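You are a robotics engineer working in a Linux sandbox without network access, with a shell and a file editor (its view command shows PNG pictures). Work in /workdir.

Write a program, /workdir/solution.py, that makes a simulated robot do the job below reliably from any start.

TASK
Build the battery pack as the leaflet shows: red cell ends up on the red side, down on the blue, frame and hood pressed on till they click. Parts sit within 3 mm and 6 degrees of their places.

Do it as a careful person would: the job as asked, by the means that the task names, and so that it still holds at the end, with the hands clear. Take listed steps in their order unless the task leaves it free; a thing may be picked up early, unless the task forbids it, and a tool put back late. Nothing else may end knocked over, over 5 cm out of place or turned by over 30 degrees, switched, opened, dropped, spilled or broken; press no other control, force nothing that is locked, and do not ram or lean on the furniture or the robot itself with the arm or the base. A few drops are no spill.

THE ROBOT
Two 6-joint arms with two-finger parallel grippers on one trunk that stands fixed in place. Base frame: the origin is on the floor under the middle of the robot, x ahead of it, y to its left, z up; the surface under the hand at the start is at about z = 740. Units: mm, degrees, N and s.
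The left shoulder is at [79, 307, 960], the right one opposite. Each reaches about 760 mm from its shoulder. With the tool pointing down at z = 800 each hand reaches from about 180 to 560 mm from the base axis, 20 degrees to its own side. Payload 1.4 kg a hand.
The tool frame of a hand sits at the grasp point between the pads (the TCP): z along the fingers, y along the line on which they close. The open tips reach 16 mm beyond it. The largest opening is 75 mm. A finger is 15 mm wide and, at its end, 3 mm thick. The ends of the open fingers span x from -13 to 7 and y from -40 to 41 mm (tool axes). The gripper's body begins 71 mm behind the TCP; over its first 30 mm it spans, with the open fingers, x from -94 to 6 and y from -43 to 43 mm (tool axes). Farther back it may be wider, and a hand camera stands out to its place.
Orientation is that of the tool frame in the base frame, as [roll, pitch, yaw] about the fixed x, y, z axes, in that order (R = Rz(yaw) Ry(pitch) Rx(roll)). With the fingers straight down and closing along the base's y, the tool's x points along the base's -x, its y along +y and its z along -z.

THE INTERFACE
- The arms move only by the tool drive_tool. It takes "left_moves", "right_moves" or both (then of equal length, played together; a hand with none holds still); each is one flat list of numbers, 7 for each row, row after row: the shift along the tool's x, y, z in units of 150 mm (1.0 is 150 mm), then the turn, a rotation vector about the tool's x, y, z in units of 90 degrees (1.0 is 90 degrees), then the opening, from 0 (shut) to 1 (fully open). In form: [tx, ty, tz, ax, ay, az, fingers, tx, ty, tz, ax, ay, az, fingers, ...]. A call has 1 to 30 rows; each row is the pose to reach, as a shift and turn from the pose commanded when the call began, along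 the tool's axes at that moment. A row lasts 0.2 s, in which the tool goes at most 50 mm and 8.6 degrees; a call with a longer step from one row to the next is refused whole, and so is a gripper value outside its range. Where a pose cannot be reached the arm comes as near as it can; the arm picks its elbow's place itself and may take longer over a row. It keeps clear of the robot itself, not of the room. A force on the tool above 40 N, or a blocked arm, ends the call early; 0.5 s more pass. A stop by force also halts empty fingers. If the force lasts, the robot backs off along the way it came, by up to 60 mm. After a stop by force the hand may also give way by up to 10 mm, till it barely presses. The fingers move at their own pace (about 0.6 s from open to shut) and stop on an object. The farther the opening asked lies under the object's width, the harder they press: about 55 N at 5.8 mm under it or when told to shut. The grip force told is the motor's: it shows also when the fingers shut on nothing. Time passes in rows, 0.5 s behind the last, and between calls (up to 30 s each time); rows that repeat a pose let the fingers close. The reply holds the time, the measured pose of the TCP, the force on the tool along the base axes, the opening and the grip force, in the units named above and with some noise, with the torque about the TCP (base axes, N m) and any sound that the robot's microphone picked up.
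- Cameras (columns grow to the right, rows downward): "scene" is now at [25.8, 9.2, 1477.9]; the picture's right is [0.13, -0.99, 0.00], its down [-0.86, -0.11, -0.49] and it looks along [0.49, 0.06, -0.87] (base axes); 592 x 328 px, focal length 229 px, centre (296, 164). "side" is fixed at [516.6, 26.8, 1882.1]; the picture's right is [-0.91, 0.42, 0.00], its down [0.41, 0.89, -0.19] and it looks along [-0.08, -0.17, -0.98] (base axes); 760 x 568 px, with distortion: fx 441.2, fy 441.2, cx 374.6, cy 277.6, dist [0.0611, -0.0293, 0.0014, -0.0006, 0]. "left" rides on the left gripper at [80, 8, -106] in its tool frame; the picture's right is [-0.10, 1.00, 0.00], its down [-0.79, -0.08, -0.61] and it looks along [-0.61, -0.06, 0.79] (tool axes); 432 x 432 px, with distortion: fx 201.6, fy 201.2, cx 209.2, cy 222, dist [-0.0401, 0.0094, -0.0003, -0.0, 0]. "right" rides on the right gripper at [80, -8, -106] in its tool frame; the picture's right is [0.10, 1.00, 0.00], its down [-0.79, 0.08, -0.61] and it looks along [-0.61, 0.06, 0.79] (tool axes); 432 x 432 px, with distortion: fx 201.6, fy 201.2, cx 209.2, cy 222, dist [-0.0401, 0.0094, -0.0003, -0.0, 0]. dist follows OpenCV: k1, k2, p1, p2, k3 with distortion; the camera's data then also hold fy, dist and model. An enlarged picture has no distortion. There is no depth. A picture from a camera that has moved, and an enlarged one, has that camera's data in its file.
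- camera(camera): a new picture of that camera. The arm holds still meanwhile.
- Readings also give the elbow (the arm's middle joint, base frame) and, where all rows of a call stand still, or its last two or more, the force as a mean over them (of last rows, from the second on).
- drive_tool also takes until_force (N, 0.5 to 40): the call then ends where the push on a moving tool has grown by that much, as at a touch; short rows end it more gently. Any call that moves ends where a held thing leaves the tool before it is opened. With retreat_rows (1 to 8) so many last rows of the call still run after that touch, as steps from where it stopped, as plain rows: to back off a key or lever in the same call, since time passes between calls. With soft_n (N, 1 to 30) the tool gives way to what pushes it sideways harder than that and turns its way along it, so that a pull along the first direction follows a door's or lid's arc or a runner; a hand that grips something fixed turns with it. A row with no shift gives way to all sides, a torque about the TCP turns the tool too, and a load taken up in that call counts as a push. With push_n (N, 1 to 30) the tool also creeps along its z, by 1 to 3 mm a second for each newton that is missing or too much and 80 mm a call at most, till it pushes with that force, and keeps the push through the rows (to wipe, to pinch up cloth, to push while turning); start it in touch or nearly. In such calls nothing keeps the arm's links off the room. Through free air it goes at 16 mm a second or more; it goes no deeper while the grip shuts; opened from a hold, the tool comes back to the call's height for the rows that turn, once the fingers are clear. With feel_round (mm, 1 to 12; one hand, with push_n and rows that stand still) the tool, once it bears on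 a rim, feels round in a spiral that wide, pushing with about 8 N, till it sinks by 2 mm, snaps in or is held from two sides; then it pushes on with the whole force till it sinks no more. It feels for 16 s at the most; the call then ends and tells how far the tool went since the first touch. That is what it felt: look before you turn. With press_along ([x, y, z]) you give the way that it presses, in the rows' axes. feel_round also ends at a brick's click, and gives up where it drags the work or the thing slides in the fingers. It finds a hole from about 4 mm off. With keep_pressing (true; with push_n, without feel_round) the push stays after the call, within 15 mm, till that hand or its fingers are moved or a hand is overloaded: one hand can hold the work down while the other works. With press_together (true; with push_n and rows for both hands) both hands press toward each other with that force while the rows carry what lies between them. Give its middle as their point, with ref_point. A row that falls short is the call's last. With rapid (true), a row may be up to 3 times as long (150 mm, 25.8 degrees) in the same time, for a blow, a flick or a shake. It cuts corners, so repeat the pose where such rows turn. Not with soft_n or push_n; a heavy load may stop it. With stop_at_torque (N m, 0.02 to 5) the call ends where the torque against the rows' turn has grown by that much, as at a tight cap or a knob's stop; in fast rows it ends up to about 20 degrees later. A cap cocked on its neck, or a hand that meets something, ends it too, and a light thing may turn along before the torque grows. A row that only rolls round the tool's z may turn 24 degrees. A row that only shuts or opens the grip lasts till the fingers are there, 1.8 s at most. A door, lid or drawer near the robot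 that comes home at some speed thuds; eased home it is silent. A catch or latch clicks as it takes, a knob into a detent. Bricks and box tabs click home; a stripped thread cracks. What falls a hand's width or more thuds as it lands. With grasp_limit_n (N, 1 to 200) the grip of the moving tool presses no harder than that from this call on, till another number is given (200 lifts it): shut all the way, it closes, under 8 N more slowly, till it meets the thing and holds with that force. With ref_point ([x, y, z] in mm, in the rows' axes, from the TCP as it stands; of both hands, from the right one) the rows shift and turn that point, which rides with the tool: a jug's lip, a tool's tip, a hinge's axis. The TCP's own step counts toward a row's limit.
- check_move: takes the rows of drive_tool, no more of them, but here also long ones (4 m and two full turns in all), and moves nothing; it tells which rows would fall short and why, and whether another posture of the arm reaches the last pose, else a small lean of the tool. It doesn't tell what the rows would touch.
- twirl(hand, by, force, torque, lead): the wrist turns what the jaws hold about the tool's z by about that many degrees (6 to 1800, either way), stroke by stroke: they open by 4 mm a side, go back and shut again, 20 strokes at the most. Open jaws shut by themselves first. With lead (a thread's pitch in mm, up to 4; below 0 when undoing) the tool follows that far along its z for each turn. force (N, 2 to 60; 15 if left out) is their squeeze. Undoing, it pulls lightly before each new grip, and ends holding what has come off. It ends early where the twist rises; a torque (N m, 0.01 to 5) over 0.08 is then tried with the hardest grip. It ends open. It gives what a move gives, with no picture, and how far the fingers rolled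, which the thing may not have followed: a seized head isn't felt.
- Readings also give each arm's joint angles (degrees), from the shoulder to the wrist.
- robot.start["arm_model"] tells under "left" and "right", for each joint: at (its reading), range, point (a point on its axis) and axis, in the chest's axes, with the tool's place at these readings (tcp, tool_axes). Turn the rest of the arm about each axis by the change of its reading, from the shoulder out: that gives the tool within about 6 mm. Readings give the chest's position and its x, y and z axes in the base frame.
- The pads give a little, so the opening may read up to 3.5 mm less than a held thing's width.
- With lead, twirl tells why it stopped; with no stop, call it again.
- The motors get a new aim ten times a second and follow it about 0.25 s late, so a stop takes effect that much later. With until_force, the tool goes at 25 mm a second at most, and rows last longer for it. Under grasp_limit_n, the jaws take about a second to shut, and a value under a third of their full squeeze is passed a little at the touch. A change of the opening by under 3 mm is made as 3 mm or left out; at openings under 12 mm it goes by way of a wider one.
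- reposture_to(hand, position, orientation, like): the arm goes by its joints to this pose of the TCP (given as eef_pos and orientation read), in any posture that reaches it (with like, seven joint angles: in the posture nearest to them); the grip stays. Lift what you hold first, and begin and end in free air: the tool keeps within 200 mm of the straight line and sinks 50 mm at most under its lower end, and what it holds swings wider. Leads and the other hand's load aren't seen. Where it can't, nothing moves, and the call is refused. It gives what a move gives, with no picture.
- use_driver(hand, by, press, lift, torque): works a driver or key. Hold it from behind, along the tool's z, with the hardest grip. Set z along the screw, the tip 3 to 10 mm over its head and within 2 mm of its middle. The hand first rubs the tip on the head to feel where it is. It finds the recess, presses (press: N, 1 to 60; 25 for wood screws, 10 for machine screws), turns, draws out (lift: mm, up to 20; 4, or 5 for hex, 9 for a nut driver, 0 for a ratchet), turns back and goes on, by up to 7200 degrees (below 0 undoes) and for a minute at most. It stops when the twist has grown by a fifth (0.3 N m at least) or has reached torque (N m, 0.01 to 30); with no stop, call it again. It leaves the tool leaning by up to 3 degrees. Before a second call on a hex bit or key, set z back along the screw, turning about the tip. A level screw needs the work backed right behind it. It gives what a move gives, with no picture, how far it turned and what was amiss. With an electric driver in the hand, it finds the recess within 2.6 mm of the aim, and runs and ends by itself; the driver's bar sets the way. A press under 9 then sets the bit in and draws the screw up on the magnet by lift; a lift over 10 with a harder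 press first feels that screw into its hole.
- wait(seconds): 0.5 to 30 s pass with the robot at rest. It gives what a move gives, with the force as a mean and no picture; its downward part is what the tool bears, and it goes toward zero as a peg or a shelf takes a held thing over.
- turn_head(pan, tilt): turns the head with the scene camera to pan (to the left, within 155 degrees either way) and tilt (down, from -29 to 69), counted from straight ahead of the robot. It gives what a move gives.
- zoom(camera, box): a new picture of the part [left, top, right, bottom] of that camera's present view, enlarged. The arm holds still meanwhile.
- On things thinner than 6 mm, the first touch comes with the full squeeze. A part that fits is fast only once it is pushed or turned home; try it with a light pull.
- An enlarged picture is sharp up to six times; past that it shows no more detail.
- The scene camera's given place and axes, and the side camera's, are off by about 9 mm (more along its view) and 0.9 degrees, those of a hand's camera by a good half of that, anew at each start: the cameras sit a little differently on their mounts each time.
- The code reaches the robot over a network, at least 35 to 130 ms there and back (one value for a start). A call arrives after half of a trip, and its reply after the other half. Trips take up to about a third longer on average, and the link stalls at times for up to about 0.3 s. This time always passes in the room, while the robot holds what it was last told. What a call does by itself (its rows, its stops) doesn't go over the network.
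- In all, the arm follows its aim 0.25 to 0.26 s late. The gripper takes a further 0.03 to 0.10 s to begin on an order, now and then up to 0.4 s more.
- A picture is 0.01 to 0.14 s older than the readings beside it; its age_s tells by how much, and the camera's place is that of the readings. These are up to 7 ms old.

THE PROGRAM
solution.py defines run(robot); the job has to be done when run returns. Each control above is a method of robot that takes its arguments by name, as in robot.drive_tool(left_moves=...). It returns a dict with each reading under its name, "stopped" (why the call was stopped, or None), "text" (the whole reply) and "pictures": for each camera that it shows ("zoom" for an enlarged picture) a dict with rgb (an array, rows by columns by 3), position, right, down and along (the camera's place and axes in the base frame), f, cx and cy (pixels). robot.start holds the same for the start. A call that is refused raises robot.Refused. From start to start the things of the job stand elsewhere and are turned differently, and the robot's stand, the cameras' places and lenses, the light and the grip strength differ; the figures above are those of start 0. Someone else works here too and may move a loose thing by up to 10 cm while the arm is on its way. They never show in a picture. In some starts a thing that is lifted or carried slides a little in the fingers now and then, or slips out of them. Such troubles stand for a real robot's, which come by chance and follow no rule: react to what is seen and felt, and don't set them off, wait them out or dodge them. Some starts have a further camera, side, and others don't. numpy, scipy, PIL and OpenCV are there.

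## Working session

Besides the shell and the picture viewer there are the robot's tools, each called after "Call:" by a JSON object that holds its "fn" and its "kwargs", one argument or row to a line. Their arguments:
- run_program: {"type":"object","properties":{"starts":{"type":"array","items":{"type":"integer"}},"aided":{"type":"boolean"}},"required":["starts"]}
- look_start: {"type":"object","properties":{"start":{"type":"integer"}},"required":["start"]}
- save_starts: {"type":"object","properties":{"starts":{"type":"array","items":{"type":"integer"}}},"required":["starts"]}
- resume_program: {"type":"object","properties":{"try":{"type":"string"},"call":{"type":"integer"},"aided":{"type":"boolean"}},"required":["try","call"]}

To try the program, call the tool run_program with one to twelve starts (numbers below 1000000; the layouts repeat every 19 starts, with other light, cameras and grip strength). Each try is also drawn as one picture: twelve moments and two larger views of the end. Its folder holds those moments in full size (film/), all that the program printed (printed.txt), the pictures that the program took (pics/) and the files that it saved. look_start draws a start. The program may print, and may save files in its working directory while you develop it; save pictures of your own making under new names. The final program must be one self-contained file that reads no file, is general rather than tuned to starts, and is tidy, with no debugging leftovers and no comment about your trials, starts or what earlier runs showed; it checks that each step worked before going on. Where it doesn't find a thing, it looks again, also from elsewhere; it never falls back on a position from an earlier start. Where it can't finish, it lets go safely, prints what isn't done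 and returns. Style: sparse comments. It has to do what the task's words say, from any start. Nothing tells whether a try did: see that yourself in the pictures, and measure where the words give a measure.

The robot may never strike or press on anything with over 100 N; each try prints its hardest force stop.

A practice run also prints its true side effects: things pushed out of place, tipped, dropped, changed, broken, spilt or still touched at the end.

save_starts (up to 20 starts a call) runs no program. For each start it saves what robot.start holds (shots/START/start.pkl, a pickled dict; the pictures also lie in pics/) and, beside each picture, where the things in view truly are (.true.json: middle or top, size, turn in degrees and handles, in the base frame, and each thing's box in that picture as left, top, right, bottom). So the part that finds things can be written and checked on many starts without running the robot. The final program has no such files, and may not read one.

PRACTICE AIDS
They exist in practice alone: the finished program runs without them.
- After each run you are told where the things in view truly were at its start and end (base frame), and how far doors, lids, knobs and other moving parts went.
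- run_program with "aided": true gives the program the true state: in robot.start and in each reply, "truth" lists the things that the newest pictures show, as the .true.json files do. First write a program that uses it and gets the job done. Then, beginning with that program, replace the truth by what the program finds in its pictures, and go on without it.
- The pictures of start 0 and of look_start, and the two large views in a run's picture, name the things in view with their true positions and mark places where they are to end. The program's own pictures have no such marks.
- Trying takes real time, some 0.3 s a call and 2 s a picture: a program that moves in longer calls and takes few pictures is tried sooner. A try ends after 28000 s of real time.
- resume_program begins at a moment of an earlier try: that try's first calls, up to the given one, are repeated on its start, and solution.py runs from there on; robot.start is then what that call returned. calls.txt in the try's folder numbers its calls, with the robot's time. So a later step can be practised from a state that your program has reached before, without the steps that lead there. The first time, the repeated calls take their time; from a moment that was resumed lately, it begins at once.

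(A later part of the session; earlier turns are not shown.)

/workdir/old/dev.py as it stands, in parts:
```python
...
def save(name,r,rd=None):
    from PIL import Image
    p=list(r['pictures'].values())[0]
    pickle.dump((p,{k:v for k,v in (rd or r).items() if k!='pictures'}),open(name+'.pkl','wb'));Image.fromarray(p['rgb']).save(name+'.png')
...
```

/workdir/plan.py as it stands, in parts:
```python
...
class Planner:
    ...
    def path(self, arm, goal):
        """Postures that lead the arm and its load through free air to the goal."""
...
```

Call:
{"fn": "run_program", "kwargs": {
  "starts": [132,133,134,135,136,137,138,139,140,141,142,143]
}}

```text
start 132: the program ran to its end; ended at 977 s after 538 calls; force stops 0; side effects: none; picture: runs/058_start132/film.png
truly, at the start (base frame, mm): green pack cell middle [517.0, 149.0, 775.0], turned 120.0 degrees; green pack cell middle [606.0, 273.0, 775.0], turned -102.0 degrees; green pack cell middle [410.0, 202.0, 775.0], turned -2.0 degrees; green pack cell middle [484.0, 305.0, 779.0], turned -69.0 degrees; green pack cell middle [419.0, 334.0, 779.0], turned -69.0 degrees; green pack cell middle [448.0, 399.0, 779.0], turned -69.0 degrees; red bus bar middle [560.0, -198.0, 754.0], turned -32.0 degrees; blue bus bar middle [467.0, 69.0, 754.0], turned 79.0 degrees; green circuit board middle [375.0, 55.0, 749.0], turned 120.0 degrees; white spacer frame middle [368.0, -119.0, 749.0], turned -165.0 degrees; clear pack hood middle [668.0, -365.0, 773.0], turned -34.0 degrees; yellow cell holder middle [443.0, 343.0, 751.0], turned -69.0 degrees; pack base middle [630.0, 60.0, 781.0], turned -90.0 degrees; thing middle [571.0, 665.0, 778.0], turned -90.0 degrees
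truly, at the end (base frame, mm): green pack cell middle [617.0, 34.0, 789.0], turned 90.0 degrees; green pack cell middle [617.0, 60.0, 789.0], turned -122.0 degrees; green pack cell middle [617.0, 86.0, 789.0], turned -2.0 degrees; green pack cell middle [643.0, 61.0, 789.0], turned -79.0 degrees; green pack cell middle [642.0, 87.0, 789.0], turned -99.0 degrees; green pack cell middle [643.0, 34.0, 789.0], turned -90.0 degrees; red bus bar middle [616.0, 61.0, 838.0], turned -90.0 degrees; blue bus bar middle [642.0, 61.0, 838.0], turned -90.0 degrees; green circuit board middle [628.0, 61.0, 842.0], turned -90.0 degrees; white spacer frame middle [630.0, 60.0, 822.0], turned -90.0 degrees; clear pack hood middle [630.0, 60.0, 824.0], turned 90.0 degrees
The pack is built.

start 133: the program ran to its end; ended at 940 s after 529 calls; force stops 0; side effects: none; picture: runs/058_start133/film.png
truly, at the start (base frame, mm): green pack cell middle [613.0, 86.0, 775.0], turned -39.0 degrees; green pack cell middle [519.0, 355.0, 775.0], turned -179.0 degrees; green pack cell middle [417.0, -35.0, 775.0], turned 68.0 degrees; green pack cell middle [500.0, 143.0, 779.0], turned -95.0 degrees; green pack cell middle [454.0, 197.0, 779.0], turned -95.0 degrees; green pack cell middle [508.0, 242.0, 779.0], turned -95.0 degrees; red bus bar middle [463.0, -233.0, 754.0], turned -24.0 degrees; blue bus bar middle [423.0, -150.0, 754.0], turned -162.0 degrees; green circuit board middle [425.0, -397.0, 749.0], turned 97.0 degrees; white spacer frame middle [318.0, 59.0, 749.0], turned -158.0 degrees; clear pack hood middle [553.0, -473.0, 773.0], turned 1.0 degrees; thing middle [521.0, 565.0, 778.0], turned -90.0 degrees; yellow cell holder middle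 [479.0, 195.0, 751.0], turned -95.0 degrees; pack base middle [580.0, -40.0, 781.0], turned -90.0 degrees; thing middle [627.0, 565.0, 778.0], turned -90.0 degrees
truly, at the end (base frame, mm): green pack cell middle [567.0, -66.0, 789.0], turned -57.0 degrees; green pack cell middle [567.0, -40.0, 789.0], turned 149.0 degrees; green pack cell middle [567.0, -13.0, 789.0], turned 57.0 degrees; green pack cell middle [593.0, -40.0, 789.0], turned -124.0 degrees; green pack cell middle [593.0, -65.0, 789.0], turned -125.0 degrees; green pack cell middle [593.0, -14.0, 789.0], turned -120.0 degrees; red bus bar middle [567.0, -40.0, 838.0], turned -90.0 degrees; blue bus bar middle [593.0, -40.0, 838.0], turned -90.0 degrees; green circuit board middle [580.0, -40.0, 842.0], turned -90.0 degrees; white spacer frame middle [580.0, -40.0, 822.0], turned -90.0 degrees; clear pack hood middle [580.0, -40.0, 824.0], turned 90.0 degrees
The pack is built.

start 134: the program ran to its end; ended at 792 s after 432 calls; force stops 0; side effects: none; picture: runs/058_start134/film.png
truly, at the start (base frame, mm): green pack cell middle [473.0, 95.0, 775.0], turned -139.0 degrees; green pack cell middle [627.0, 187.0, 775.0], turned -171.0 degrees; green pack cell middle [333.0, -35.0, 775.0], turned 83.0 degrees; green pack cell middle [441.0, 266.0, 779.0], turned -70.0 degrees; green pack cell middle [377.0, 296.0, 779.0], turned -70.0 degrees; green pack cell middle [407.0, 360.0, 779.0], turned -70.0 degrees; red bus bar middle [471.0, -81.0, 754.0], turned -29.0 degrees; blue bus bar middle [641.0, -379.0, 754.0], turned 163.0 degrees; green circuit board middle [579.0, -251.0, 749.0], turned -173.0 degrees; white spacer frame middle [264.0, -144.0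, 749.0], turned 89.0 degrees; clear pack hood middle [449.0, -201.0, 773.0], turned 154.0 degrees; yellow cell holder middle [401.0, 304.0, 751.0], turned -70.0 degrees; thing middle [519.0, -595.0, 779.0], turned -90.0 degrees; thing middle [521.0, 615.0, 778.0], turned -90.0 degrees; thing middle [627.0, -595.0, 779.0], turned -90.0 degrees; thing middle [627.0, 615.0, 778.0], turned -90.0 degrees
truly, at the end (base frame, mm): green pack cell middle [567.0, 37.0, 789.0], turned -139.0 degrees; green pack cell middle [567.0, -16.0, 789.0], turned 169.0 degrees; green pack cell middle [567.0, 11.0, 789.0], turned 104.0 degrees; green pack cell middle [593.0, 10.0, 789.0], turned -90.0 degrees; green pack cell middle [593.0, 36.0, 789.0], turned -100.0 degrees; green pack cell middle [593.0, -16.0, 789.0], turned -89.0 degrees; red bus bar middle [567.0, 11.0, 838.0], turned -90.0 degrees; blue bus bar middle [593.0, 11.0, 838.0], turned -90.0 degrees; green circuit board middle [580.0, 11.0, 842.0], turned -90.0 degrees; white spacer frame middle [580.0, 10.0, 822.0], turned 90.0 degrees; clear pack hood middle [580.0, 10.0, 824.0], turned 90.0 degrees
The pack is built.

start 135: the program ran to its end; ended at 902 s after 496 calls; force stops 0; side effects: none; picture: runs/058_start135/film.png
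truly, at the start (base frame, mm): green pack cell middle [457.0, 298.0, 775.0], turned -2.0 degrees; green pack cell middle [441.0, 24.0, 775.0], turned 162.0 degrees; green pack cell middle [647.0, 108.0, 775.0], turned -110.0 degrees; green pack cell middle [485.0, 140.0, 779.0], turned -90.0 degrees; green pack cell middle [435.0, 190.0, 779.0], turned -90.0 degrees; green pack cell middle [485.0, 240.0, 779.0], turned -90.0 degrees; red bus bar middle [444.0, -323.0, 754.0], turned -161.0 degrees; blue bus bar middle [453.0, -153.0, 754.0], turned 105.0 degrees; green circuit board middle [355.0, -200.0, 749.0], turned 82.0 degrees; white spacer frame middle [495.0, -516.0, 749.0], turned 145.0 degrees; clear pack hood middle [224.0, -263.0, 773.0], turned 104.0 degrees; thing middle [521.0, 515.0, 778.0], turned -90.0 degrees; yellow cell holder middle [460.0, 190.0, 751.0], turned -90.0 degrees; pack base middle [580.0, -90.0, 781.0], turned -90.0 degrees; thing middle [627.0, 515.0, 778.0], turned -90.0 degrees; thing middle [521.0, 725.0, 778.0], turned -90.0 degrees
truly, at the end (base frame, mm): green pack cell middle [567.0, -64.0, 789.0], turned -37.0 degrees; green pack cell middle [567.0, -89.0, 789.0], turned 142.0 degrees; green pack cell middle [567.0, -115.0, 789.0], turned -130.0 degrees; green pack cell middle [593.0, -90.0, 789.0], turned -110.0 degrees; green pack cell middle [593.0, -116.0, 789.0], turned -121.0 degrees; green pack cell middle [593.0, -63.0, 789.0], turned -140.0 degrees; red bus bar middle [567.0, -90.0, 838.0], turned -91.0 degrees; blue bus bar middle [593.0, -90.0, 838.0], turned -90.0 degrees; green circuit board middle [581.0, -90.0, 842.0], turned -90.0 degrees; white spacer frame middle [580.0, -90.0, 822.0], turned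 -90.0 degrees; clear pack hood middle [580.0, -90.0, 824.0], turned 89.0 degrees
The pack is built.

start 136: the program ran to its end; ended at 780 s after 460 calls; force stops 0; side effects: none; picture: runs/058_start136/film.png
truly, at the start (base frame, mm): green pack cell middle [499.0, 214.0, 775.0], turned 6.0 degrees; green pack cell middle [372.0, -6.0, 775.0], turned -160.0 degrees; green pack cell middle [476.0, -236.0, 775.0], turned -111.0 degrees; green pack cell middle [592.0, 28.0, 779.0], turned -115.0 degrees; green pack cell middle [568.0, 95.0, 779.0], turned -115.0 degrees; green pack cell middle [634.0, 119.0, 779.0], turned -115.0 degrees; red bus bar middle [412.0, -177.0, 754.0], turned -172.0 degrees; blue bus bar middle [553.0, -192.0, 754.0], turned -72.0 degrees; green circuit board middle [499.0, -58.0, 749.0], turned -93.0 degrees; white spacer frame middle [509.0, -333.0, 749.0], turned -179.0 degrees; clear pack hood middle [475.0, -476.0, 773.0], turned 87.0 degrees; thing middle [571.0, 465.0, 778.0], turned -90.0 degrees; pack base middle [630.0, -140.0, 781.0], turned -90.0 degrees; thing middle [571.0, 675.0, 778.0], turned -90.0 degrees; thing middle [677.0, 465.0, 778.0], turned -90.0 degrees
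truly, at the end (base frame, mm): green pack cell middle [617.0, -114.0, 789.0], turned -24.0 degrees; green pack cell middle [617.0, -140.0, 789.0], turned 179.0 degrees; green pack cell middle [617.0, -166.0, 789.0], turned -112.0 degrees; green pack cell middle [643.0, -140.0, 789.0], turned -125.0 degrees; green pack cell middle [643.0, -166.0, 789.0], turned -146.0 degrees; green pack cell middle [643.0, -114.0, 789.0], turned -135.0 degrees; red bus bar middle [617.0, -141.0, 838.0], turned -90.0 degrees; blue bus bar middle [643.0, -140.0, 838.0], turned -90.0 degrees; green circuit board middle [630.0, -140.0, 842.0], turned -90.0 degrees; white spacer frame middle [630.0, -140.0, 822.0], turned -90.0 degrees; clear pack hood middle [630.0, -140.0, 824.0], turned 91.0 degrees
The pack is built.

start 137: the program ran to its end; ended at 1032 s after 555 calls; force stops 0; side effects: none; picture: runs/058_start137/film.png
truly, at the start (base frame, mm): green pack cell middle [529.0, 118.0, 775.0], turned -177.0 degrees; green pack cell middle [580.0, 427.0, 775.0], turned 128.0 degrees; green pack cell middle [412.0, 242.0, 775.0], turned 25.0 degrees; green pack cell middle [558.0, 258.0, 779.0], turned -98.0 degrees; green pack cell middle [515.0, 315.0, 779.0], turned -98.0 degrees; green pack cell middle [572.0, 357.0, 779.0], turned -98.0 degrees; red bus bar middle [674.0, -107.0, 754.0], turned 80.0 degrees; blue bus bar middle [335.0, -341.0, 754.0], turned 143.0 degrees; green circuit board middle [502.0, 27.0, 749.0], turned 95.0 degrees; white spacer frame middle [399.0, 108.0, 749.0], turned 55.0 degrees; clear pack hood middle [784.0, -212.0, 773.0], turned -161.0 degrees; yellow cell holder middle [540.0, 311.0, 751.0], turned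 -98.0 degrees; thing middle [571.0, 665.0, 778.0], turned -90.0 degrees; pack base middle [630.0, 60.0, 781.0], turned -90.0 degrees
truly, at the end (base frame, mm): green pack cell middle [616.0, 34.0, 789.0], turned 172.0 degrees; green pack cell middle [617.0, 60.0, 789.0], turned 99.0 degrees; green pack cell middle [617.0, 86.0, 789.0], turned 13.0 degrees; green pack cell middle [643.0, 86.0, 789.0], turned -102.0 degrees; green pack cell middle [643.0, 60.0, 789.0], turned -119.0 degrees; green pack cell middle [642.0, 34.0, 789.0], turned -126.0 degrees; red bus bar middle [617.0, 61.0, 838.0], turned -90.0 degrees; blue bus bar middle [643.0, 61.0, 838.0], turned -90.0 degrees; green circuit board middle [631.0, 61.0, 842.0], turned -90.0 degrees; white spacer frame middle [629.0, 60.0, 822.0], turned 90.0 degrees; clear pack hood middle [629.0, 60.0, 824.0], turned 91.0 degrees
The pack is built.

start 138: the program ran to its end; ended at 884 s after 501 calls; force stops 0; side effects: none; picture: runs/058_start138/film.png
truly, at the start (base frame, mm): green pack cell middle [463.0, 456.0, 775.0], turned 21.0 degrees; green pack cell middle [570.0, 77.0, 775.0], turned -16.0 degrees; green pack cell middle [488.0, 143.0, 775.0], turned 130.0 degrees; green pack cell middle [597.0, 266.0, 779.0], turned -103.0 degrees; green pack cell middle [560.0, 326.0, 779.0], turned -103.0 degrees; green pack cell middle [620.0, 364.0, 779.0], turned -103.0 degrees; red bus bar middle [656.0, -124.0, 754.0], turned 67.0 degrees; blue bus bar middle [531.0, -228.0, 754.0], turned -130.0 degrees; green circuit board middle [420.0, 47.0, 749.0], turned -117.0 degrees; white spacer frame middle [445.0, -90.0, 749.0], turned -160.0 degrees; clear pack hood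 middle [372.0, -341.0, 773.0], turned -20.0 degrees; thing middle [619.0, -545.0, 779.0], turned -90.0 degrees; yellow cell holder middle [584.0, 320.0, 751.0], turned -103.0 degrees
truly, at the end (base frame, mm): green pack cell middle [668.0, 86.0, 789.0], turned -15.0 degrees; green pack cell middle [667.0, 61.0, 789.0], turned -15.0 degrees; green pack cell middle [667.0, 34.0, 789.0], turned 130.0 degrees; green pack cell middle [693.0, 86.0, 789.0], turned -124.0 degrees; green pack cell middle [693.0, 61.0, 789.0], turned -130.0 degrees; green pack cell middle [693.0, 34.0, 789.0], turned -146.0 degrees; red bus bar middle [667.0, 61.0, 838.0], turned -90.0 degrees; blue bus bar middle [693.0, 61.0, 838.0], turned -90.0 degrees; green circuit board middle [679.0, 60.0, 842.0], turned -91.0 degrees; white spacer frame middle [680.0, 60.0, 822.0], turned -90.0 degrees; clear pack hood middle [680.0, 60.0, 824.0], turned 90.0 degrees
The pack is built.

start 139: the program ran to its end; ended at 1009 s after 558 calls; force stops 0; side effects: none; picture: runs/058_start139/film.png
truly, at the start (base frame, mm): green pack cell middle [573.0, 174.0, 775.0], turned 70.0 degrees; green pack cell middle [441.0, 166.0, 775.0], turned 174.0 degrees; green pack cell middle [390.0, 401.0, 775.0], turned -165.0 degrees; green pack cell middle [544.0, 307.0, 779.0], turned -102.0 degrees; green pack cell middle [506.0, 366.0, 779.0], turned -102.0 degrees; green pack cell middle [565.0, 405.0, 779.0], turned -102.0 degrees; red bus bar middle [464.0, 36.0, 754.0], turned -171.0 degrees; blue bus bar middle [348.0, -388.0, 754.0], turned -91.0 degrees; green circuit board middle [630.0, -273.0, 749.0], turned -55.0 degrees; white spacer frame middle [507.0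, -224.0, 749.0], turned 141.0 degrees; clear pack hood middle [759.0, -329.0, 773.0], turned 21.0 degrees; yellow cell holder middle [530.0, 361.0, 751.0], turned -102.0 degrees; thing middle [569.0, -545.0, 779.0], turned -90.0 degrees; pack base middle [630.0, 60.0, 781.0], turned -90.0 degrees
truly, at the end (base frame, mm): green pack cell middle [617.0, 60.0, 789.0], turned 72.0 degrees; green pack cell middle [617.0, 34.0, 789.0], turned 169.0 degrees; green pack cell middle [617.0, 86.0, 789.0], turned 155.0 degrees; green pack cell middle [643.0, 86.0, 789.0], turned -124.0 degrees; green pack cell middle [643.0, 34.0, 789.0], turned -130.0 degrees; green pack cell middle [643.0, 60.0, 789.0], turned -146.0 degrees; red bus bar middle [617.0, 60.0, 838.0], turned -90.0 degrees; blue bus bar middle [643.0, 60.0, 838.0], turned -90.0 degrees; green circuit board middle [630.0, 60.0, 842.0], turned -90.0 degrees; white spacer frame middle [630.0, 60.0, 822.0], turned 90.0 degrees; clear pack hood middle [630.0, 60.0, 824.0], turned 91.0 degrees
The pack is built.

start 140: the program ran to its end; ended at 998 s after 537 calls; force stops 0; side effects: none; picture: runs/058_start140/film.png
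truly, at the start (base frame, mm): green pack cell middle [486.0, 36.0, 775.0], turned 20.0 degrees; green pack cell middle [431.0, 24.0, 775.0], turned 10.0 degrees; green pack cell middle [564.0, 316.0, 775.0], turned 80.0 degrees; green pack cell middle [623.0, 168.0, 779.0], turned -58.0 degrees; green pack cell middle [554.0, 183.0, 779.0], turned -58.0 degrees; green pack cell middle [570.0, 252.0, 779.0], turned -58.0 degrees; red bus bar middle [519.0, -330.0, 754.0], turned 56.0 degrees; blue bus bar middle [433.0, -454.0, 754.0], turned 179.0 degrees; green circuit board middle [471.0, -101.0, 749.0], turned -126.0 degrees; white spacer frame middle [572.0, -203.0, 749.0], turned -5.0 degrees; clear pack hood middle [777.0, -327.0, 773.0], turned 22.0 degrees; thing middle [571.0, 565.0, 778.0], turned -90.0 degrees; thing middle [569.0, -645.0, 779.0], turned -90.0 degrees
truly, at the end (base frame, mm): green pack cell middle [616.0, -14.0, 789.0], turned 13.0 degrees; green pack cell middle [617.0, -66.0, 789.0], turned -11.0 degrees; green pack cell middle [616.0, -40.0, 789.0], turned 36.0 degrees; green pack cell middle [642.0, -66.0, 789.0], turned -79.0 degrees; green pack cell middle [642.0, -41.0, 789.0], turned -78.0 degrees; green pack cell middle [642.0, -15.0, 789.0], turned -86.0 degrees; red bus bar middle [616.0, -40.0, 838.0], turned -91.0 degrees; blue bus bar middle [642.0, -41.0, 838.0], turned -90.0 degrees; green circuit board middle [629.0, -41.0, 842.0], turned -90.0 degrees; white spacer frame middle [629.0, -40.0, 822.0], turned 90.0 degrees; clear pack hood middle [629.0, -40.0, 824.0], turned 90.0 degrees
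The pack is built.

start 141: the program ran to its end; ended at 2619 s after 1304 calls; force stops 0; side effects: none; picture: runs/058_start141/film.png
truly, at the start (base frame, mm): green pack cell middle [706.0, 105.0, 775.0], turned 11.0 degrees; green pack cell middle [619.0, 76.0, 775.0], turned -162.0 degrees; green pack cell middle [495.0, 59.0, 775.0], turned -165.0 degrees; green pack cell middle [572.0, 216.0, 779.0], turned -68.0 degrees; green pack cell middle [507.0, 243.0, 779.0], turned -68.0 degrees; green pack cell middle [535.0, 308.0, 779.0], turned -68.0 degrees; red bus bar middle [561.0, -386.0, 754.0], turned 90.0 degrees; blue bus bar middle [473.0, -495.0, 754.0], turned -119.0 degrees; green circuit board middle [429.0, -223.0, 749.0], turned 83.0 degrees; white spacer frame middle [511.0, -97.0, 749.0], turned -17.0 degrees; clear pack hood middle [675.0, -334.0, 773.0], turned -152.0 degrees; yellow cell holder middle [530.0, 253.0, 751.0], turned -68.0 degrees; thing middle [621.0, 565.0, 778.0], turned -90.0 degrees; pack base middle [680.0, -40.0, 781.0], turned -90.0 degrees
truly, at the end (base frame, mm): green pack cell middle [663.0, -14.0, 791.0], turned -12.0 degrees; green pack cell middle [663.0, -66.0, 791.0], turned -171.0 degrees; green pack cell middle [662.0, -40.0, 791.0], turned 174.0 degrees; green pack cell middle [688.0, -66.0, 795.0], turned -83.0 degrees; green pack cell middle [688.0, -40.0, 795.0], turned -100.0 degrees; green pack cell middle [689.0, -15.0, 795.0], turned -87.0 degrees; red bus bar middle [656.0, -40.0, 840.0], turned -91.0 degrees; blue bus bar middle [682.0, -41.0, 843.0], turned -91.0 degrees; green circuit board middle [668.0, -41.0, 845.0], turned -90.0 degrees; white spacer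 frame middle [672.0, -40.0, 825.0], turned -91.0 degrees; clear pack hood middle [423.0, 67.0, 773.0], turned 163.0 degrees
Setback: the red bus bar is not where it was
Setback: the base is not seen
Setback: the base is not seen
Setback: the base is not seen
Setback: the base is not seen
Setback: the base is not seen
Setback: the right arm was stopped
Setback: the base is not seen
Setback: the right arm was stopped
Setback: the base is not seen
Setback: the base is not seen
Setback: the right arm was stopped
Setback: the base is not seen
Setback: the right arm was stopped
Setback: the hood does not sit in the fingers
Not done: hood

start 142: the program ran to its end; ended at 1143 s after 616 calls; force stops 0; side effects: none; picture: runs/058_start142/film.png
truly, at the start (base frame, mm): green pack cell middle [554.0, 284.0, 775.0], turned 102.0 degrees; green pack cell middle [416.0, 232.0, 775.0], turned -115.0 degrees; green pack cell middle [469.0, 256.0, 775.0], turned 156.0 degrees; green pack cell middle [493.0, 349.0, 779.0], turned -92.0 degrees; green pack cell middle [445.0, 400.0, 779.0], turned -92.0 degrees; green pack cell middle [496.0, 449.0, 779.0], turned -92.0 degrees; red bus bar middle [321.0, -124.0, 754.0], turned -107.0 degrees; blue bus bar middle [497.0, -40.0, 754.0], turned -93.0 degrees; green circuit board middle [485.0, 139.0, 749.0], turned -84.0 degrees; white spacer frame middle [354.0, 146.0, 749.0], turned 36.0 degrees; clear pack hood middle [728.0, -62.0, 773.0], turned -97.0 degrees; yellow cell holder middle [470.0, 400.0, 751.0], turned -92.0 degrees; pack base middle [630.0, 160.0, 781.0], turned -90.0 degrees
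truly, at the end (base frame, mm): green pack cell middle [617.0, 160.0, 789.0], turned 90.0 degrees; green pack cell middle [617.0, 135.0, 789.0], turned -124.0 degrees; green pack cell middle [617.0, 186.0, 789.0], turned 154.0 degrees; green pack cell middle [643.0, 135.0, 789.0], turned -123.0 degrees; green pack cell middle [643.0, 186.0, 789.0], turned -114.0 degrees; green pack cell middle [642.0, 160.0, 789.0], turned -125.0 degrees; red bus bar middle [617.0, 161.0, 838.0], turned -90.0 degrees; blue bus bar middle [643.0, 161.0, 838.0], turned -90.0 degrees; green circuit board middle [631.0, 161.0, 842.0], turned -90.0 degrees; white spacer frame middle [630.0, 160.0, 822.0], turned 90.0 degrees; clear pack hood middle [630.0, 160.0, 824.0], turned 89.0 degrees
Setback: the left arm was stopped
Setback: the red bus bar is not where it was
Setback: the right arm was stopped
Setback: the left arm was stopped
The pack is built.

start 143: the program ran to its end; ended at 1046 s after 564 calls; force stops 0; side effects: none; picture: runs/058_start143/film.png
truly, at the start (base frame, mm): green pack cell middle [582.0, 251.0, 775.0], turned -121.0 degrees; green pack cell middle [750.0, 132.0, 775.0], turned -93.0 degrees; green pack cell middle [451.0, 7.0, 775.0], turned 155.0 degrees; green pack cell middle [506.0, 183.0, 779.0], turned -64.0 degrees; green pack cell middle [439.0, 206.0, 779.0], turned -64.0 degrees; green pack cell middle [462.0, 273.0, 779.0], turned -64.0 degrees; red bus bar middle [556.0, -474.0, 754.0], turned -166.0 degrees; blue bus bar middle [500.0, -395.0, 754.0], turned -14.0 degrees; green circuit board middle [559.0, -295.0, 749.0], turned -23.0 degrees; white spacer frame middle [511.0, -170.0, 749.0], turned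 -5.0 degrees; clear pack hood middle [710.0, -235.0, 773.0], turned -21.0 degrees; yellow cell holder middle [462.0, 217.0, 751.0], turned -64.0 degrees; thing middle [621.0, 565.0, 778.0], turned -90.0 degrees
truly, at the end (base frame, mm): green pack cell middle [666.0, -15.0, 789.0], turned -130.0 degrees; green pack cell middle [667.0, -66.0, 789.0], turned -112.0 degrees; green pack cell middle [667.0, -41.0, 789.0], turned 137.0 degrees; green pack cell middle [693.0, -67.0, 789.0], turned -101.0 degrees; green pack cell middle [693.0, -41.0, 789.0], turned -96.0 degrees; green pack cell middle [692.0, -15.0, 789.0], turned -96.0 degrees; red bus bar middle [666.0, -41.0, 838.0], turned -90.0 degrees; blue bus bar middle [692.0, -41.0, 838.0], turned -90.0 degrees; green circuit board middle [678.0, -41.0, 842.0], turned -90.0 degrees; white spacer frame middle [679.0, -41.0, 822.0], turned 90.0 degrees; clear pack hood middle [679.0, -41.0, 824.0], turned 90.0 degrees
Setback: the right arm was stopped
The pack is built.
```

View /workdir/runs/058_start141/film.png

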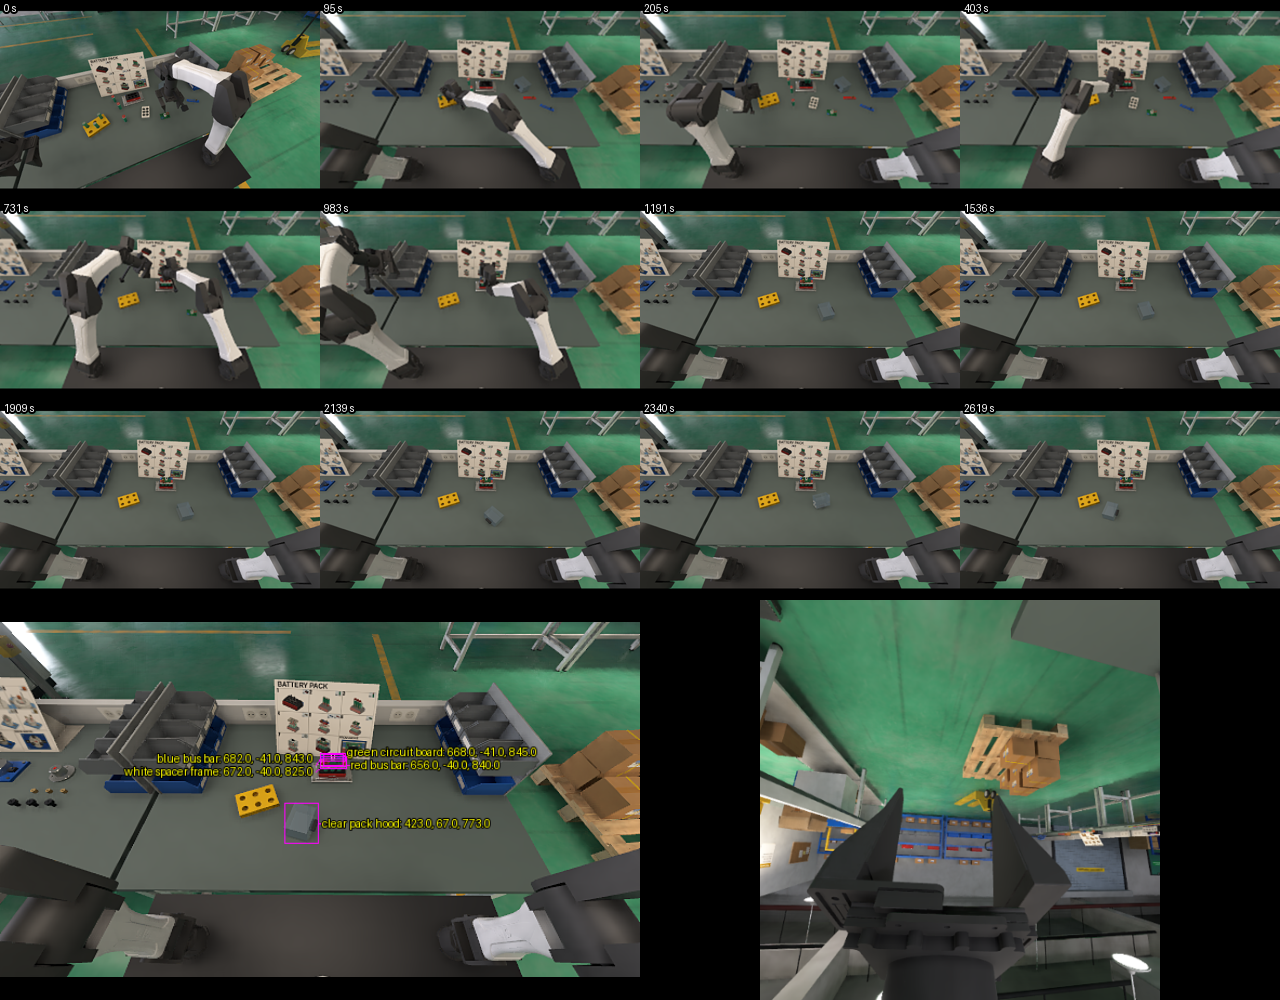

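```bash
cd /workdir; ls runs/058_start141 runs/058_start141/film; ls runs/058_start141/pics | wc -l; ls runs/058_start141/pics | head -12; cat runs/058_start141/printed.txt; head -5 runs/058_start141/calls.txt; grep -n -E "turn_head|reposture" runs/058_start141/calls.txt | cut -d: -f2 | tr '\n' ';'
```

```text
runs/058_start141:
calls.txt
film
film.png
pics
printed.txt
solution.py

runs/058_start141/film:
00_0s.png
01_95s.png
02_205s.png
03_403s.png
04_731s.png
05_983s.png
06_1191s.png
07_1536s.png
08_1909s.png
09_2139s.png
10_2340s.png
11_2619s.png
1150
000_left.json
000_left.png
000_right.json
000_right.png
000_scene.json
000_scene.png
000_side.json
000_side.png
004_scene.json
004_scene.png
005_zoom.json
005_zoom.png
Setback: the red bus bar is not where it was
Setback: the base is not seen
Setback: the base is not seen
Setback: the base is not seen
Setback: the base is not seen
Setback: the base is not seen
Setback: the right arm was stopped
Setback: the base is not seen
Setback: the right arm was stopped
Setback: the base is not seen
Setback: the base is not seen
Setback: the right arm was stopped
Setback: the base is not seen
Setback: the right arm was stopped
Setback: the hood does not sit in the fingers
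Not done: hood
1 1.4 s reposture_to
2 3.3 s reposture_to
3 4.6 s turn_head
4 4.7 s camera
5 4.7 s zoom
1 1.4 s reposture_to;2 3.3 s reposture_to;3 4.6 s turn_head;92 165.2 s reposture_to;121 198.2 s reposture_to;294 524.8 s reposture_to;349 605.4 s reposture_to;357 624.1 s turn_head;516 931.4 s turn_head;606 1078.3 s turn_head;658 1191.2 s turn_head;711 1305.1 s turn_head;762 1419.0 s turn_head;817 1536.0 s turn_head;849 1600.1 s reposture_to;852 1609.7 s turn_head;864 1644.2 s reposture_to;901 1719.1 s turn_head;952 1834.8 s turn_head;990 1900.4 s reposture_to;993 1909.0 s turn_head;1045 2028.6 s turn_head;1089 2126.3 s reposture_to;1093 2139.0 s turn_head;1147 2263.9 s turn_head;1179 2329.2 s reposture_to;1182 2339.9 s turn_head;1210 2406.7 s turn_head;1248 2494.6 s turn_head;
```

```bash
cd /workdir && awk '$1>=478 && $1<=606 {printf "%s:%s:%s ", $1,$2,substr($4,1,2)}' runs/058_start141/calls.txt; echo; ls runs/058_start141/pics/*.png | sed 's/.*\///' | awk -F_ '$1>=478 && $1<=606 {printf "%s ", $0}' | sed 's/_zoom.png//g'; cat runs/058_start141/pics/005_zoom.json | head -c 600; cat mont.py
```

```text
478:845.2:dr 479:848.0:dr 480:849.0:dr 481:849.0:zo 482:849.2:zo 483:851.0:dr 484:854.0:dr 485:854.0:zo 486:860.4:dr 487:864.2:dr 488:869.0:dr 489:869.0:zo 490:869.6:zo 491:875.4:dr 492:878.8:dr 493:878.8:zo 494:880.6:dr 495:880.7:zo 496:883.1:dr 497:883.2:zo 498:885.6:dr 499:885.7:zo 500:889.1:dr 501:889.2:zo 502:890.8:dr 503:890.9:zo 504:892.6:dr 505:896.3:dr 506:903.0:dr 507:906.3:dr 508:908.2:dr 509:911.1:dr 510:912.5:dr 511:915.9:dr 512:918.8:dr 513:924.4:dr 514:928.7:dr 515:930.3:dr 516:931.4:tu 517:931.4:ca 518:931.5:zo 519:931.5:zo 520:931.6:zo 521:931.6:zo 522:931.7:zo 523:931.7:zo 524:931.8:zo 525:931.8:zo 526:942.4:dr 527:944.6:dr 528:944.6:zo 529:945.2:zo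 530:949.9:dr 531:949.9:zo 532:951.7:dr 533:951.7:zo 534:954.2:dr 535:954.2:zo 536:956.7:dr 537:956.7:zo 538:958.6:dr 539:958.6:zo 540:960.4:dr 541:960.4:zo 542:962.1:dr 543:962.1:zo 544:963.8:dr 545:963.8:zo 546:965.5:dr 547:969.2:dr 548:969.3:zo 549:974.7:dr 550:978.6:dr 551:983.2:dr 552:987.8:dr 553:987.8:zo 554:988.1:zo 555:988.2:zo 556:990.8:dr 557:990.9:zo 558:991.0:zo 559:993.8:dr 560:993.8:zo 561:994.0:zo 562:995.7:dr 563:995.8:zo 564:995.9:zo 565:998.2:dr 566:998.3:zo 567:998.5:zo 568:1000.2:dr 569:1000.2:zo 570:1000.5:zo 571:1002.2:dr 572:1002.3:zo 573:1002.4:zo 574:1004.2:dr 575:1004.2:zo 576:1004.4:zo 577:1006.3:dr 578:1011.9:dr 579:1014.7:dr 580:1015.6:dr 581:1018.5:dr 582:1019.4:dr 583:1019.5:zo 584:1020.0:zo 585:1023.7:dr 586:1023.8:zo 587:1023.9:zo 588:1024.9:zo 589:1025.0:zo 590:1029.3:dr 591:1034.7:dr 592:1038.5:dr 593:1044.7:dr 594:1050.2:dr 595:1050.3:zo 596:1053.7:dr 597:1056.5:dr 598:1059.2:dr 599:1060.2:dr 600:1061.8:dr 601:1063.5:dr 602:1066.5:dr 603:1071.7:dr 604:1075.1:dr 605:1077.3:dr 606:1078.3:tu 
478 480 482 486 489 496 499 501 503 505 509 514 515 516 518 519 521 522 529 530 534 538 539 542 544 546 548 550 552 567_scene.png 568 569 570 571 572 573 574 575 578 579 581 583 585 587 589 591 593 595 598 604 605 606 {"position": [33.6, 0.1, 1485.3], "right": [0.0014, -1.0, 0.0], "down": [-0.8186, -0.0011, -0.5744], "along": [0.5744, 0.0008, -0.8186], "f": 799.7, "cx": 940.5, "cy": 235.3, "age_s": 0.071}import sys
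from PIL import Image
def mont(files,out,cols=2,scale=1.0):
    ims=[Image.open(f).convert('RGB') for f in files]
    ims=[i.resize((int(i.width*scale),int(i.height*scale)),Image.LANCZOS) for i in ims]
    w=max(i.width for i in ims);h=max(i.height for i in ims)
    rows=(len(ims)+cols-1)//cols
    M=Image.new('RGB',(w*cols,h*rows))
    for k,i in enumerate(ims): M.paste(i,((k%cols)*w,(k//cols)*h))
    M.save(out)
if __name__=='__main__':
    mont(sys.argv[4:],sys.argv[1],int(sys.argv[2]),float(sys.argv[3]))
```

```bash
cd /workdir && cat > pm.py <<'E'
# pm.py RUN_start OUT cols scale callA callB | call list : montage of the pictures taken in these calls
import sys,glob,os
from PIL import Image,ImageDraw
d='runs/'+sys.argv[1];calls=[l.split() for l in open(d+'/calls.txt')]
pc=[int(c[0]) for c in calls if c[3] in('zoom','camera')]
fs=sorted([f for f in glob.glob(d+'/pics/*.png') if not os.path.basename(f).startswith('000_')],key=lambda f:int(os.path.basename(f).split('_')[0]))
print(len(pc),len(fs));m=dict(zip(pc,fs))
a=list(map(int,sys.argv[5:]));want=[c for c in pc if a[0]<=c<=a[1]] if len(a)==2 else a
cols,sc=int(sys.argv[3]),float(sys.argv[4]);ims=[]
for c in want:
    i=Image.open(m[c]).convert('RGB');i=i.resize((int(i.width*sc),int(i.height*sc)),Image.LANCZOS).rotate(180);ImageDraw.Draw(i).text((3,3),str(c),fill='yellow');ims.append(i)
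w=max(i.width for i in ims);h=max(i.height for i in ims);M=Image.new('RGB',(w*cols,h*-(-len(ims)//cols)))
for k,i in enumerate(ims): M.paste(i,(k%cols*w,k//cols*h))
M.save(sys.argv[2])
E
python3 pm.py 058_start141 pics/a.png 5 0.62 548 595
```

```text
571 571
```

View /workdir/pics/a.png

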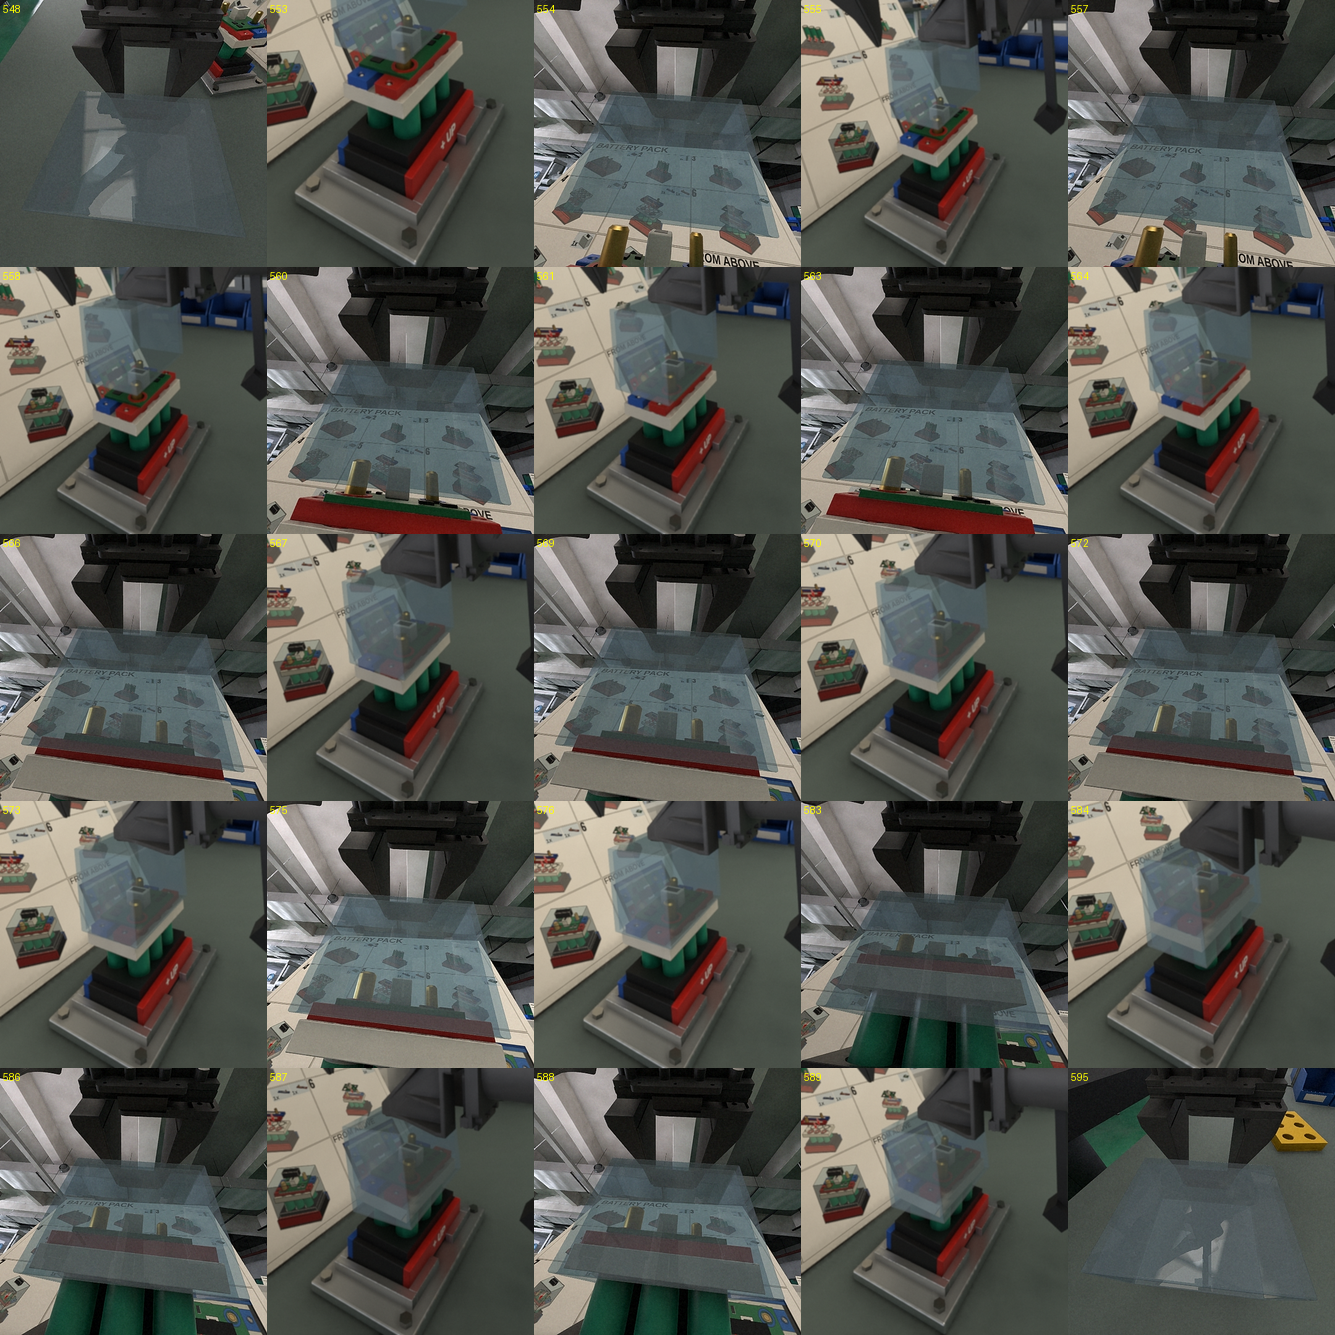

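```bash
cd /workdir && python3 pm.py 058_start141 pics/a.png 3 1.0 576 584 587 && sed -n 1,254p vis.py | grep -n -E "^def |^class |    def |\"\"\"" | cut -c1-150; cat dev.py | cut -c1-170
```

```text
571 571
4:class Shape:
5:    """Boxes and upright rods, with the edges and colours that a picture shows of them."""
7:    def __init__(self):
10:    def paint(self, colour, weight, points, normals=(0, 0, 1)):
14:    def line(self, a, b, gap=2.5):
20:    def rect(self, x0, x1, y0, y1, z, gap=2.5):
25:    def ring(self, x, y, z, r, n=24):
30:    def box(self, x0, x1, y0, y1, z0, z1, edges='tbv', gap=2.5):
31:        """edges: those of the top (t), of the bottom (b) and the vertical ones (v)."""
41:    def rod(self, x, y, r, z0, z1):
44:    def joined(self, other, at):
45:        """This shape with another one standing at that point."""
52:    def above(self, z):
53:        """The boxes and rods that reach over this height."""
58:    def edges(self, eye):
69:    def hides(self, eye, P, grow=-.25):
87:    def distance(self, P):
93:    def bounds(self):
97:    def corners(self):
100:    def filling(self):
101:        """Points spread through the shape and over its skin."""
106:def ramp(x, lo, hi):
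110:def camera_pose(picture):
115:class View:
116:    def __init__(self, picture):
126:    def colours(self, bench):
127:        """How much each pixel looks like each colour, given the colour of the bench top."""
140:    def pixel(self, X):
143:    def inside(self, uv, rim=3):
147:    def sample(img, uv):
152:    def strength(across, along, level):
156:    def peaks(self, uv, n, reach):
157:        """Offsets and strengths of the edges that cross each normal."""
169:    def edge_map(self, k):
170:        """Nearness of edges whose normal points the k-th of eight ways."""
179:def painted(view, maps, shape, poses):
180:    """How well the colours in the picture agree with the shape at each of these poses (camera frame)."""
192:def visible(view, shape, T, others=()):
193:    """Edge points of the shape at T (camera frame) that nothing hides, with their pixels and normals."""
205:def match(offsets, strengths, guess, sigma):
211:def refine(view, shape, T, spread, others=(), reach=(8, 4, 3), prior=None):
212:    """Fit a pose to the picture's edges; spread is how far (mm, degrees) it may lie from the prior.
215:    """
235:def slide(view, shape, poses, span, others=()):
236:    """Of these poses, each slid across the picture by up to span pixels, the one whose edges agree best."""
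import pickle,sys,json,glob,time
from parts import *
from PIL import Image
np.set_printoptions(precision=2,suppress=True,linewidth=200)
BASES={0:(580,-40),1:(580,10),2:(580,-90),3:(630,-140),4:(630,60),5:(680,60),6:(630,60),7:(630,-40),8:(680,-40),9:(630,160),10:(680,-40),11:(630,-90),12:(580,-40),13:(630
def conv(t):
    n,c,y=t['name'],t['centre'],t['yaw'];p=(c[0],c[1],740)
    if 'cell' in n and 'holder' not in n: return Thing('minus',shift(c[0],c[1],744)) if t['tilt']>90 else Thing('plus',shift(*p))
    for k,kind,a in (('holder','holder',90),('frame','frame',90),('red bus','red',90),('blue bus','blue',-90),('board','board',90)):
        if k in n: return Thing(kind,pose(rz(y+a),p))
    if 'hood' in n: return Thing('hood',pose(rz(y-90)@ry(90),(c[0],c[1],772.5))@shift(0,0,-49.5))
def truth(s):
    seen={}
    for f in sorted(glob.glob(f'/workdir/shots/{s%19}/pics/*.true.json')):
        for t in json.load(open(f))['things']: seen[(t['name'],tuple(t['centre']))]=t
    out=[x for x in map(conv,seen.values()) if x]+[Thing('base',shift(*BASES[s%19],740))]
    if not any(t.kind=='holder' for t in out):
        c=[t for t in seen.values() if 'cell' in t['name'] and t['tilt']>90];m=np.mean([t['centre'] for t in c],0);R=rz(c[0]['yaw']+90)
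        out.append(Thing('holder',pose(R,(m[0],m[1],740))@shift(-8.3,0,0)))
    return out
def draw(v,items,k=1.5):
    im=cv2.resize((255*(v.rgb/255.)**.7).astype(np.uint8),None,fx=k,fy=k,interpolation=cv2.INTER_CUBIC)
    for i,(s,T,*o) in enumerate(items):
        for u in visible(v,s,T,*o)[1]: cv2.circle(im,tuple(np.round(((u+.5)*k-.5)*8).astype(int)),6,[(255,0,255),(255,255,0),(0,255,255)][i%3],-1,cv2.LINE_AA,3)
    return im
def sheet(ims,out,cols=3):
    h=max(i.shape[0] for i in ims);w=max(i.shape[1] for i in ims);M=np.zeros((h*((len(ims)+cols-1)//cols),w*cols,3),np.uint8)
    for k,i in enumerate(ims): M[k//cols*h:k//cols*h+i.shape[0],k%cols*w:k%cols*w+i.shape[1]]=i
    Image.fromarray(M).save(out)
```

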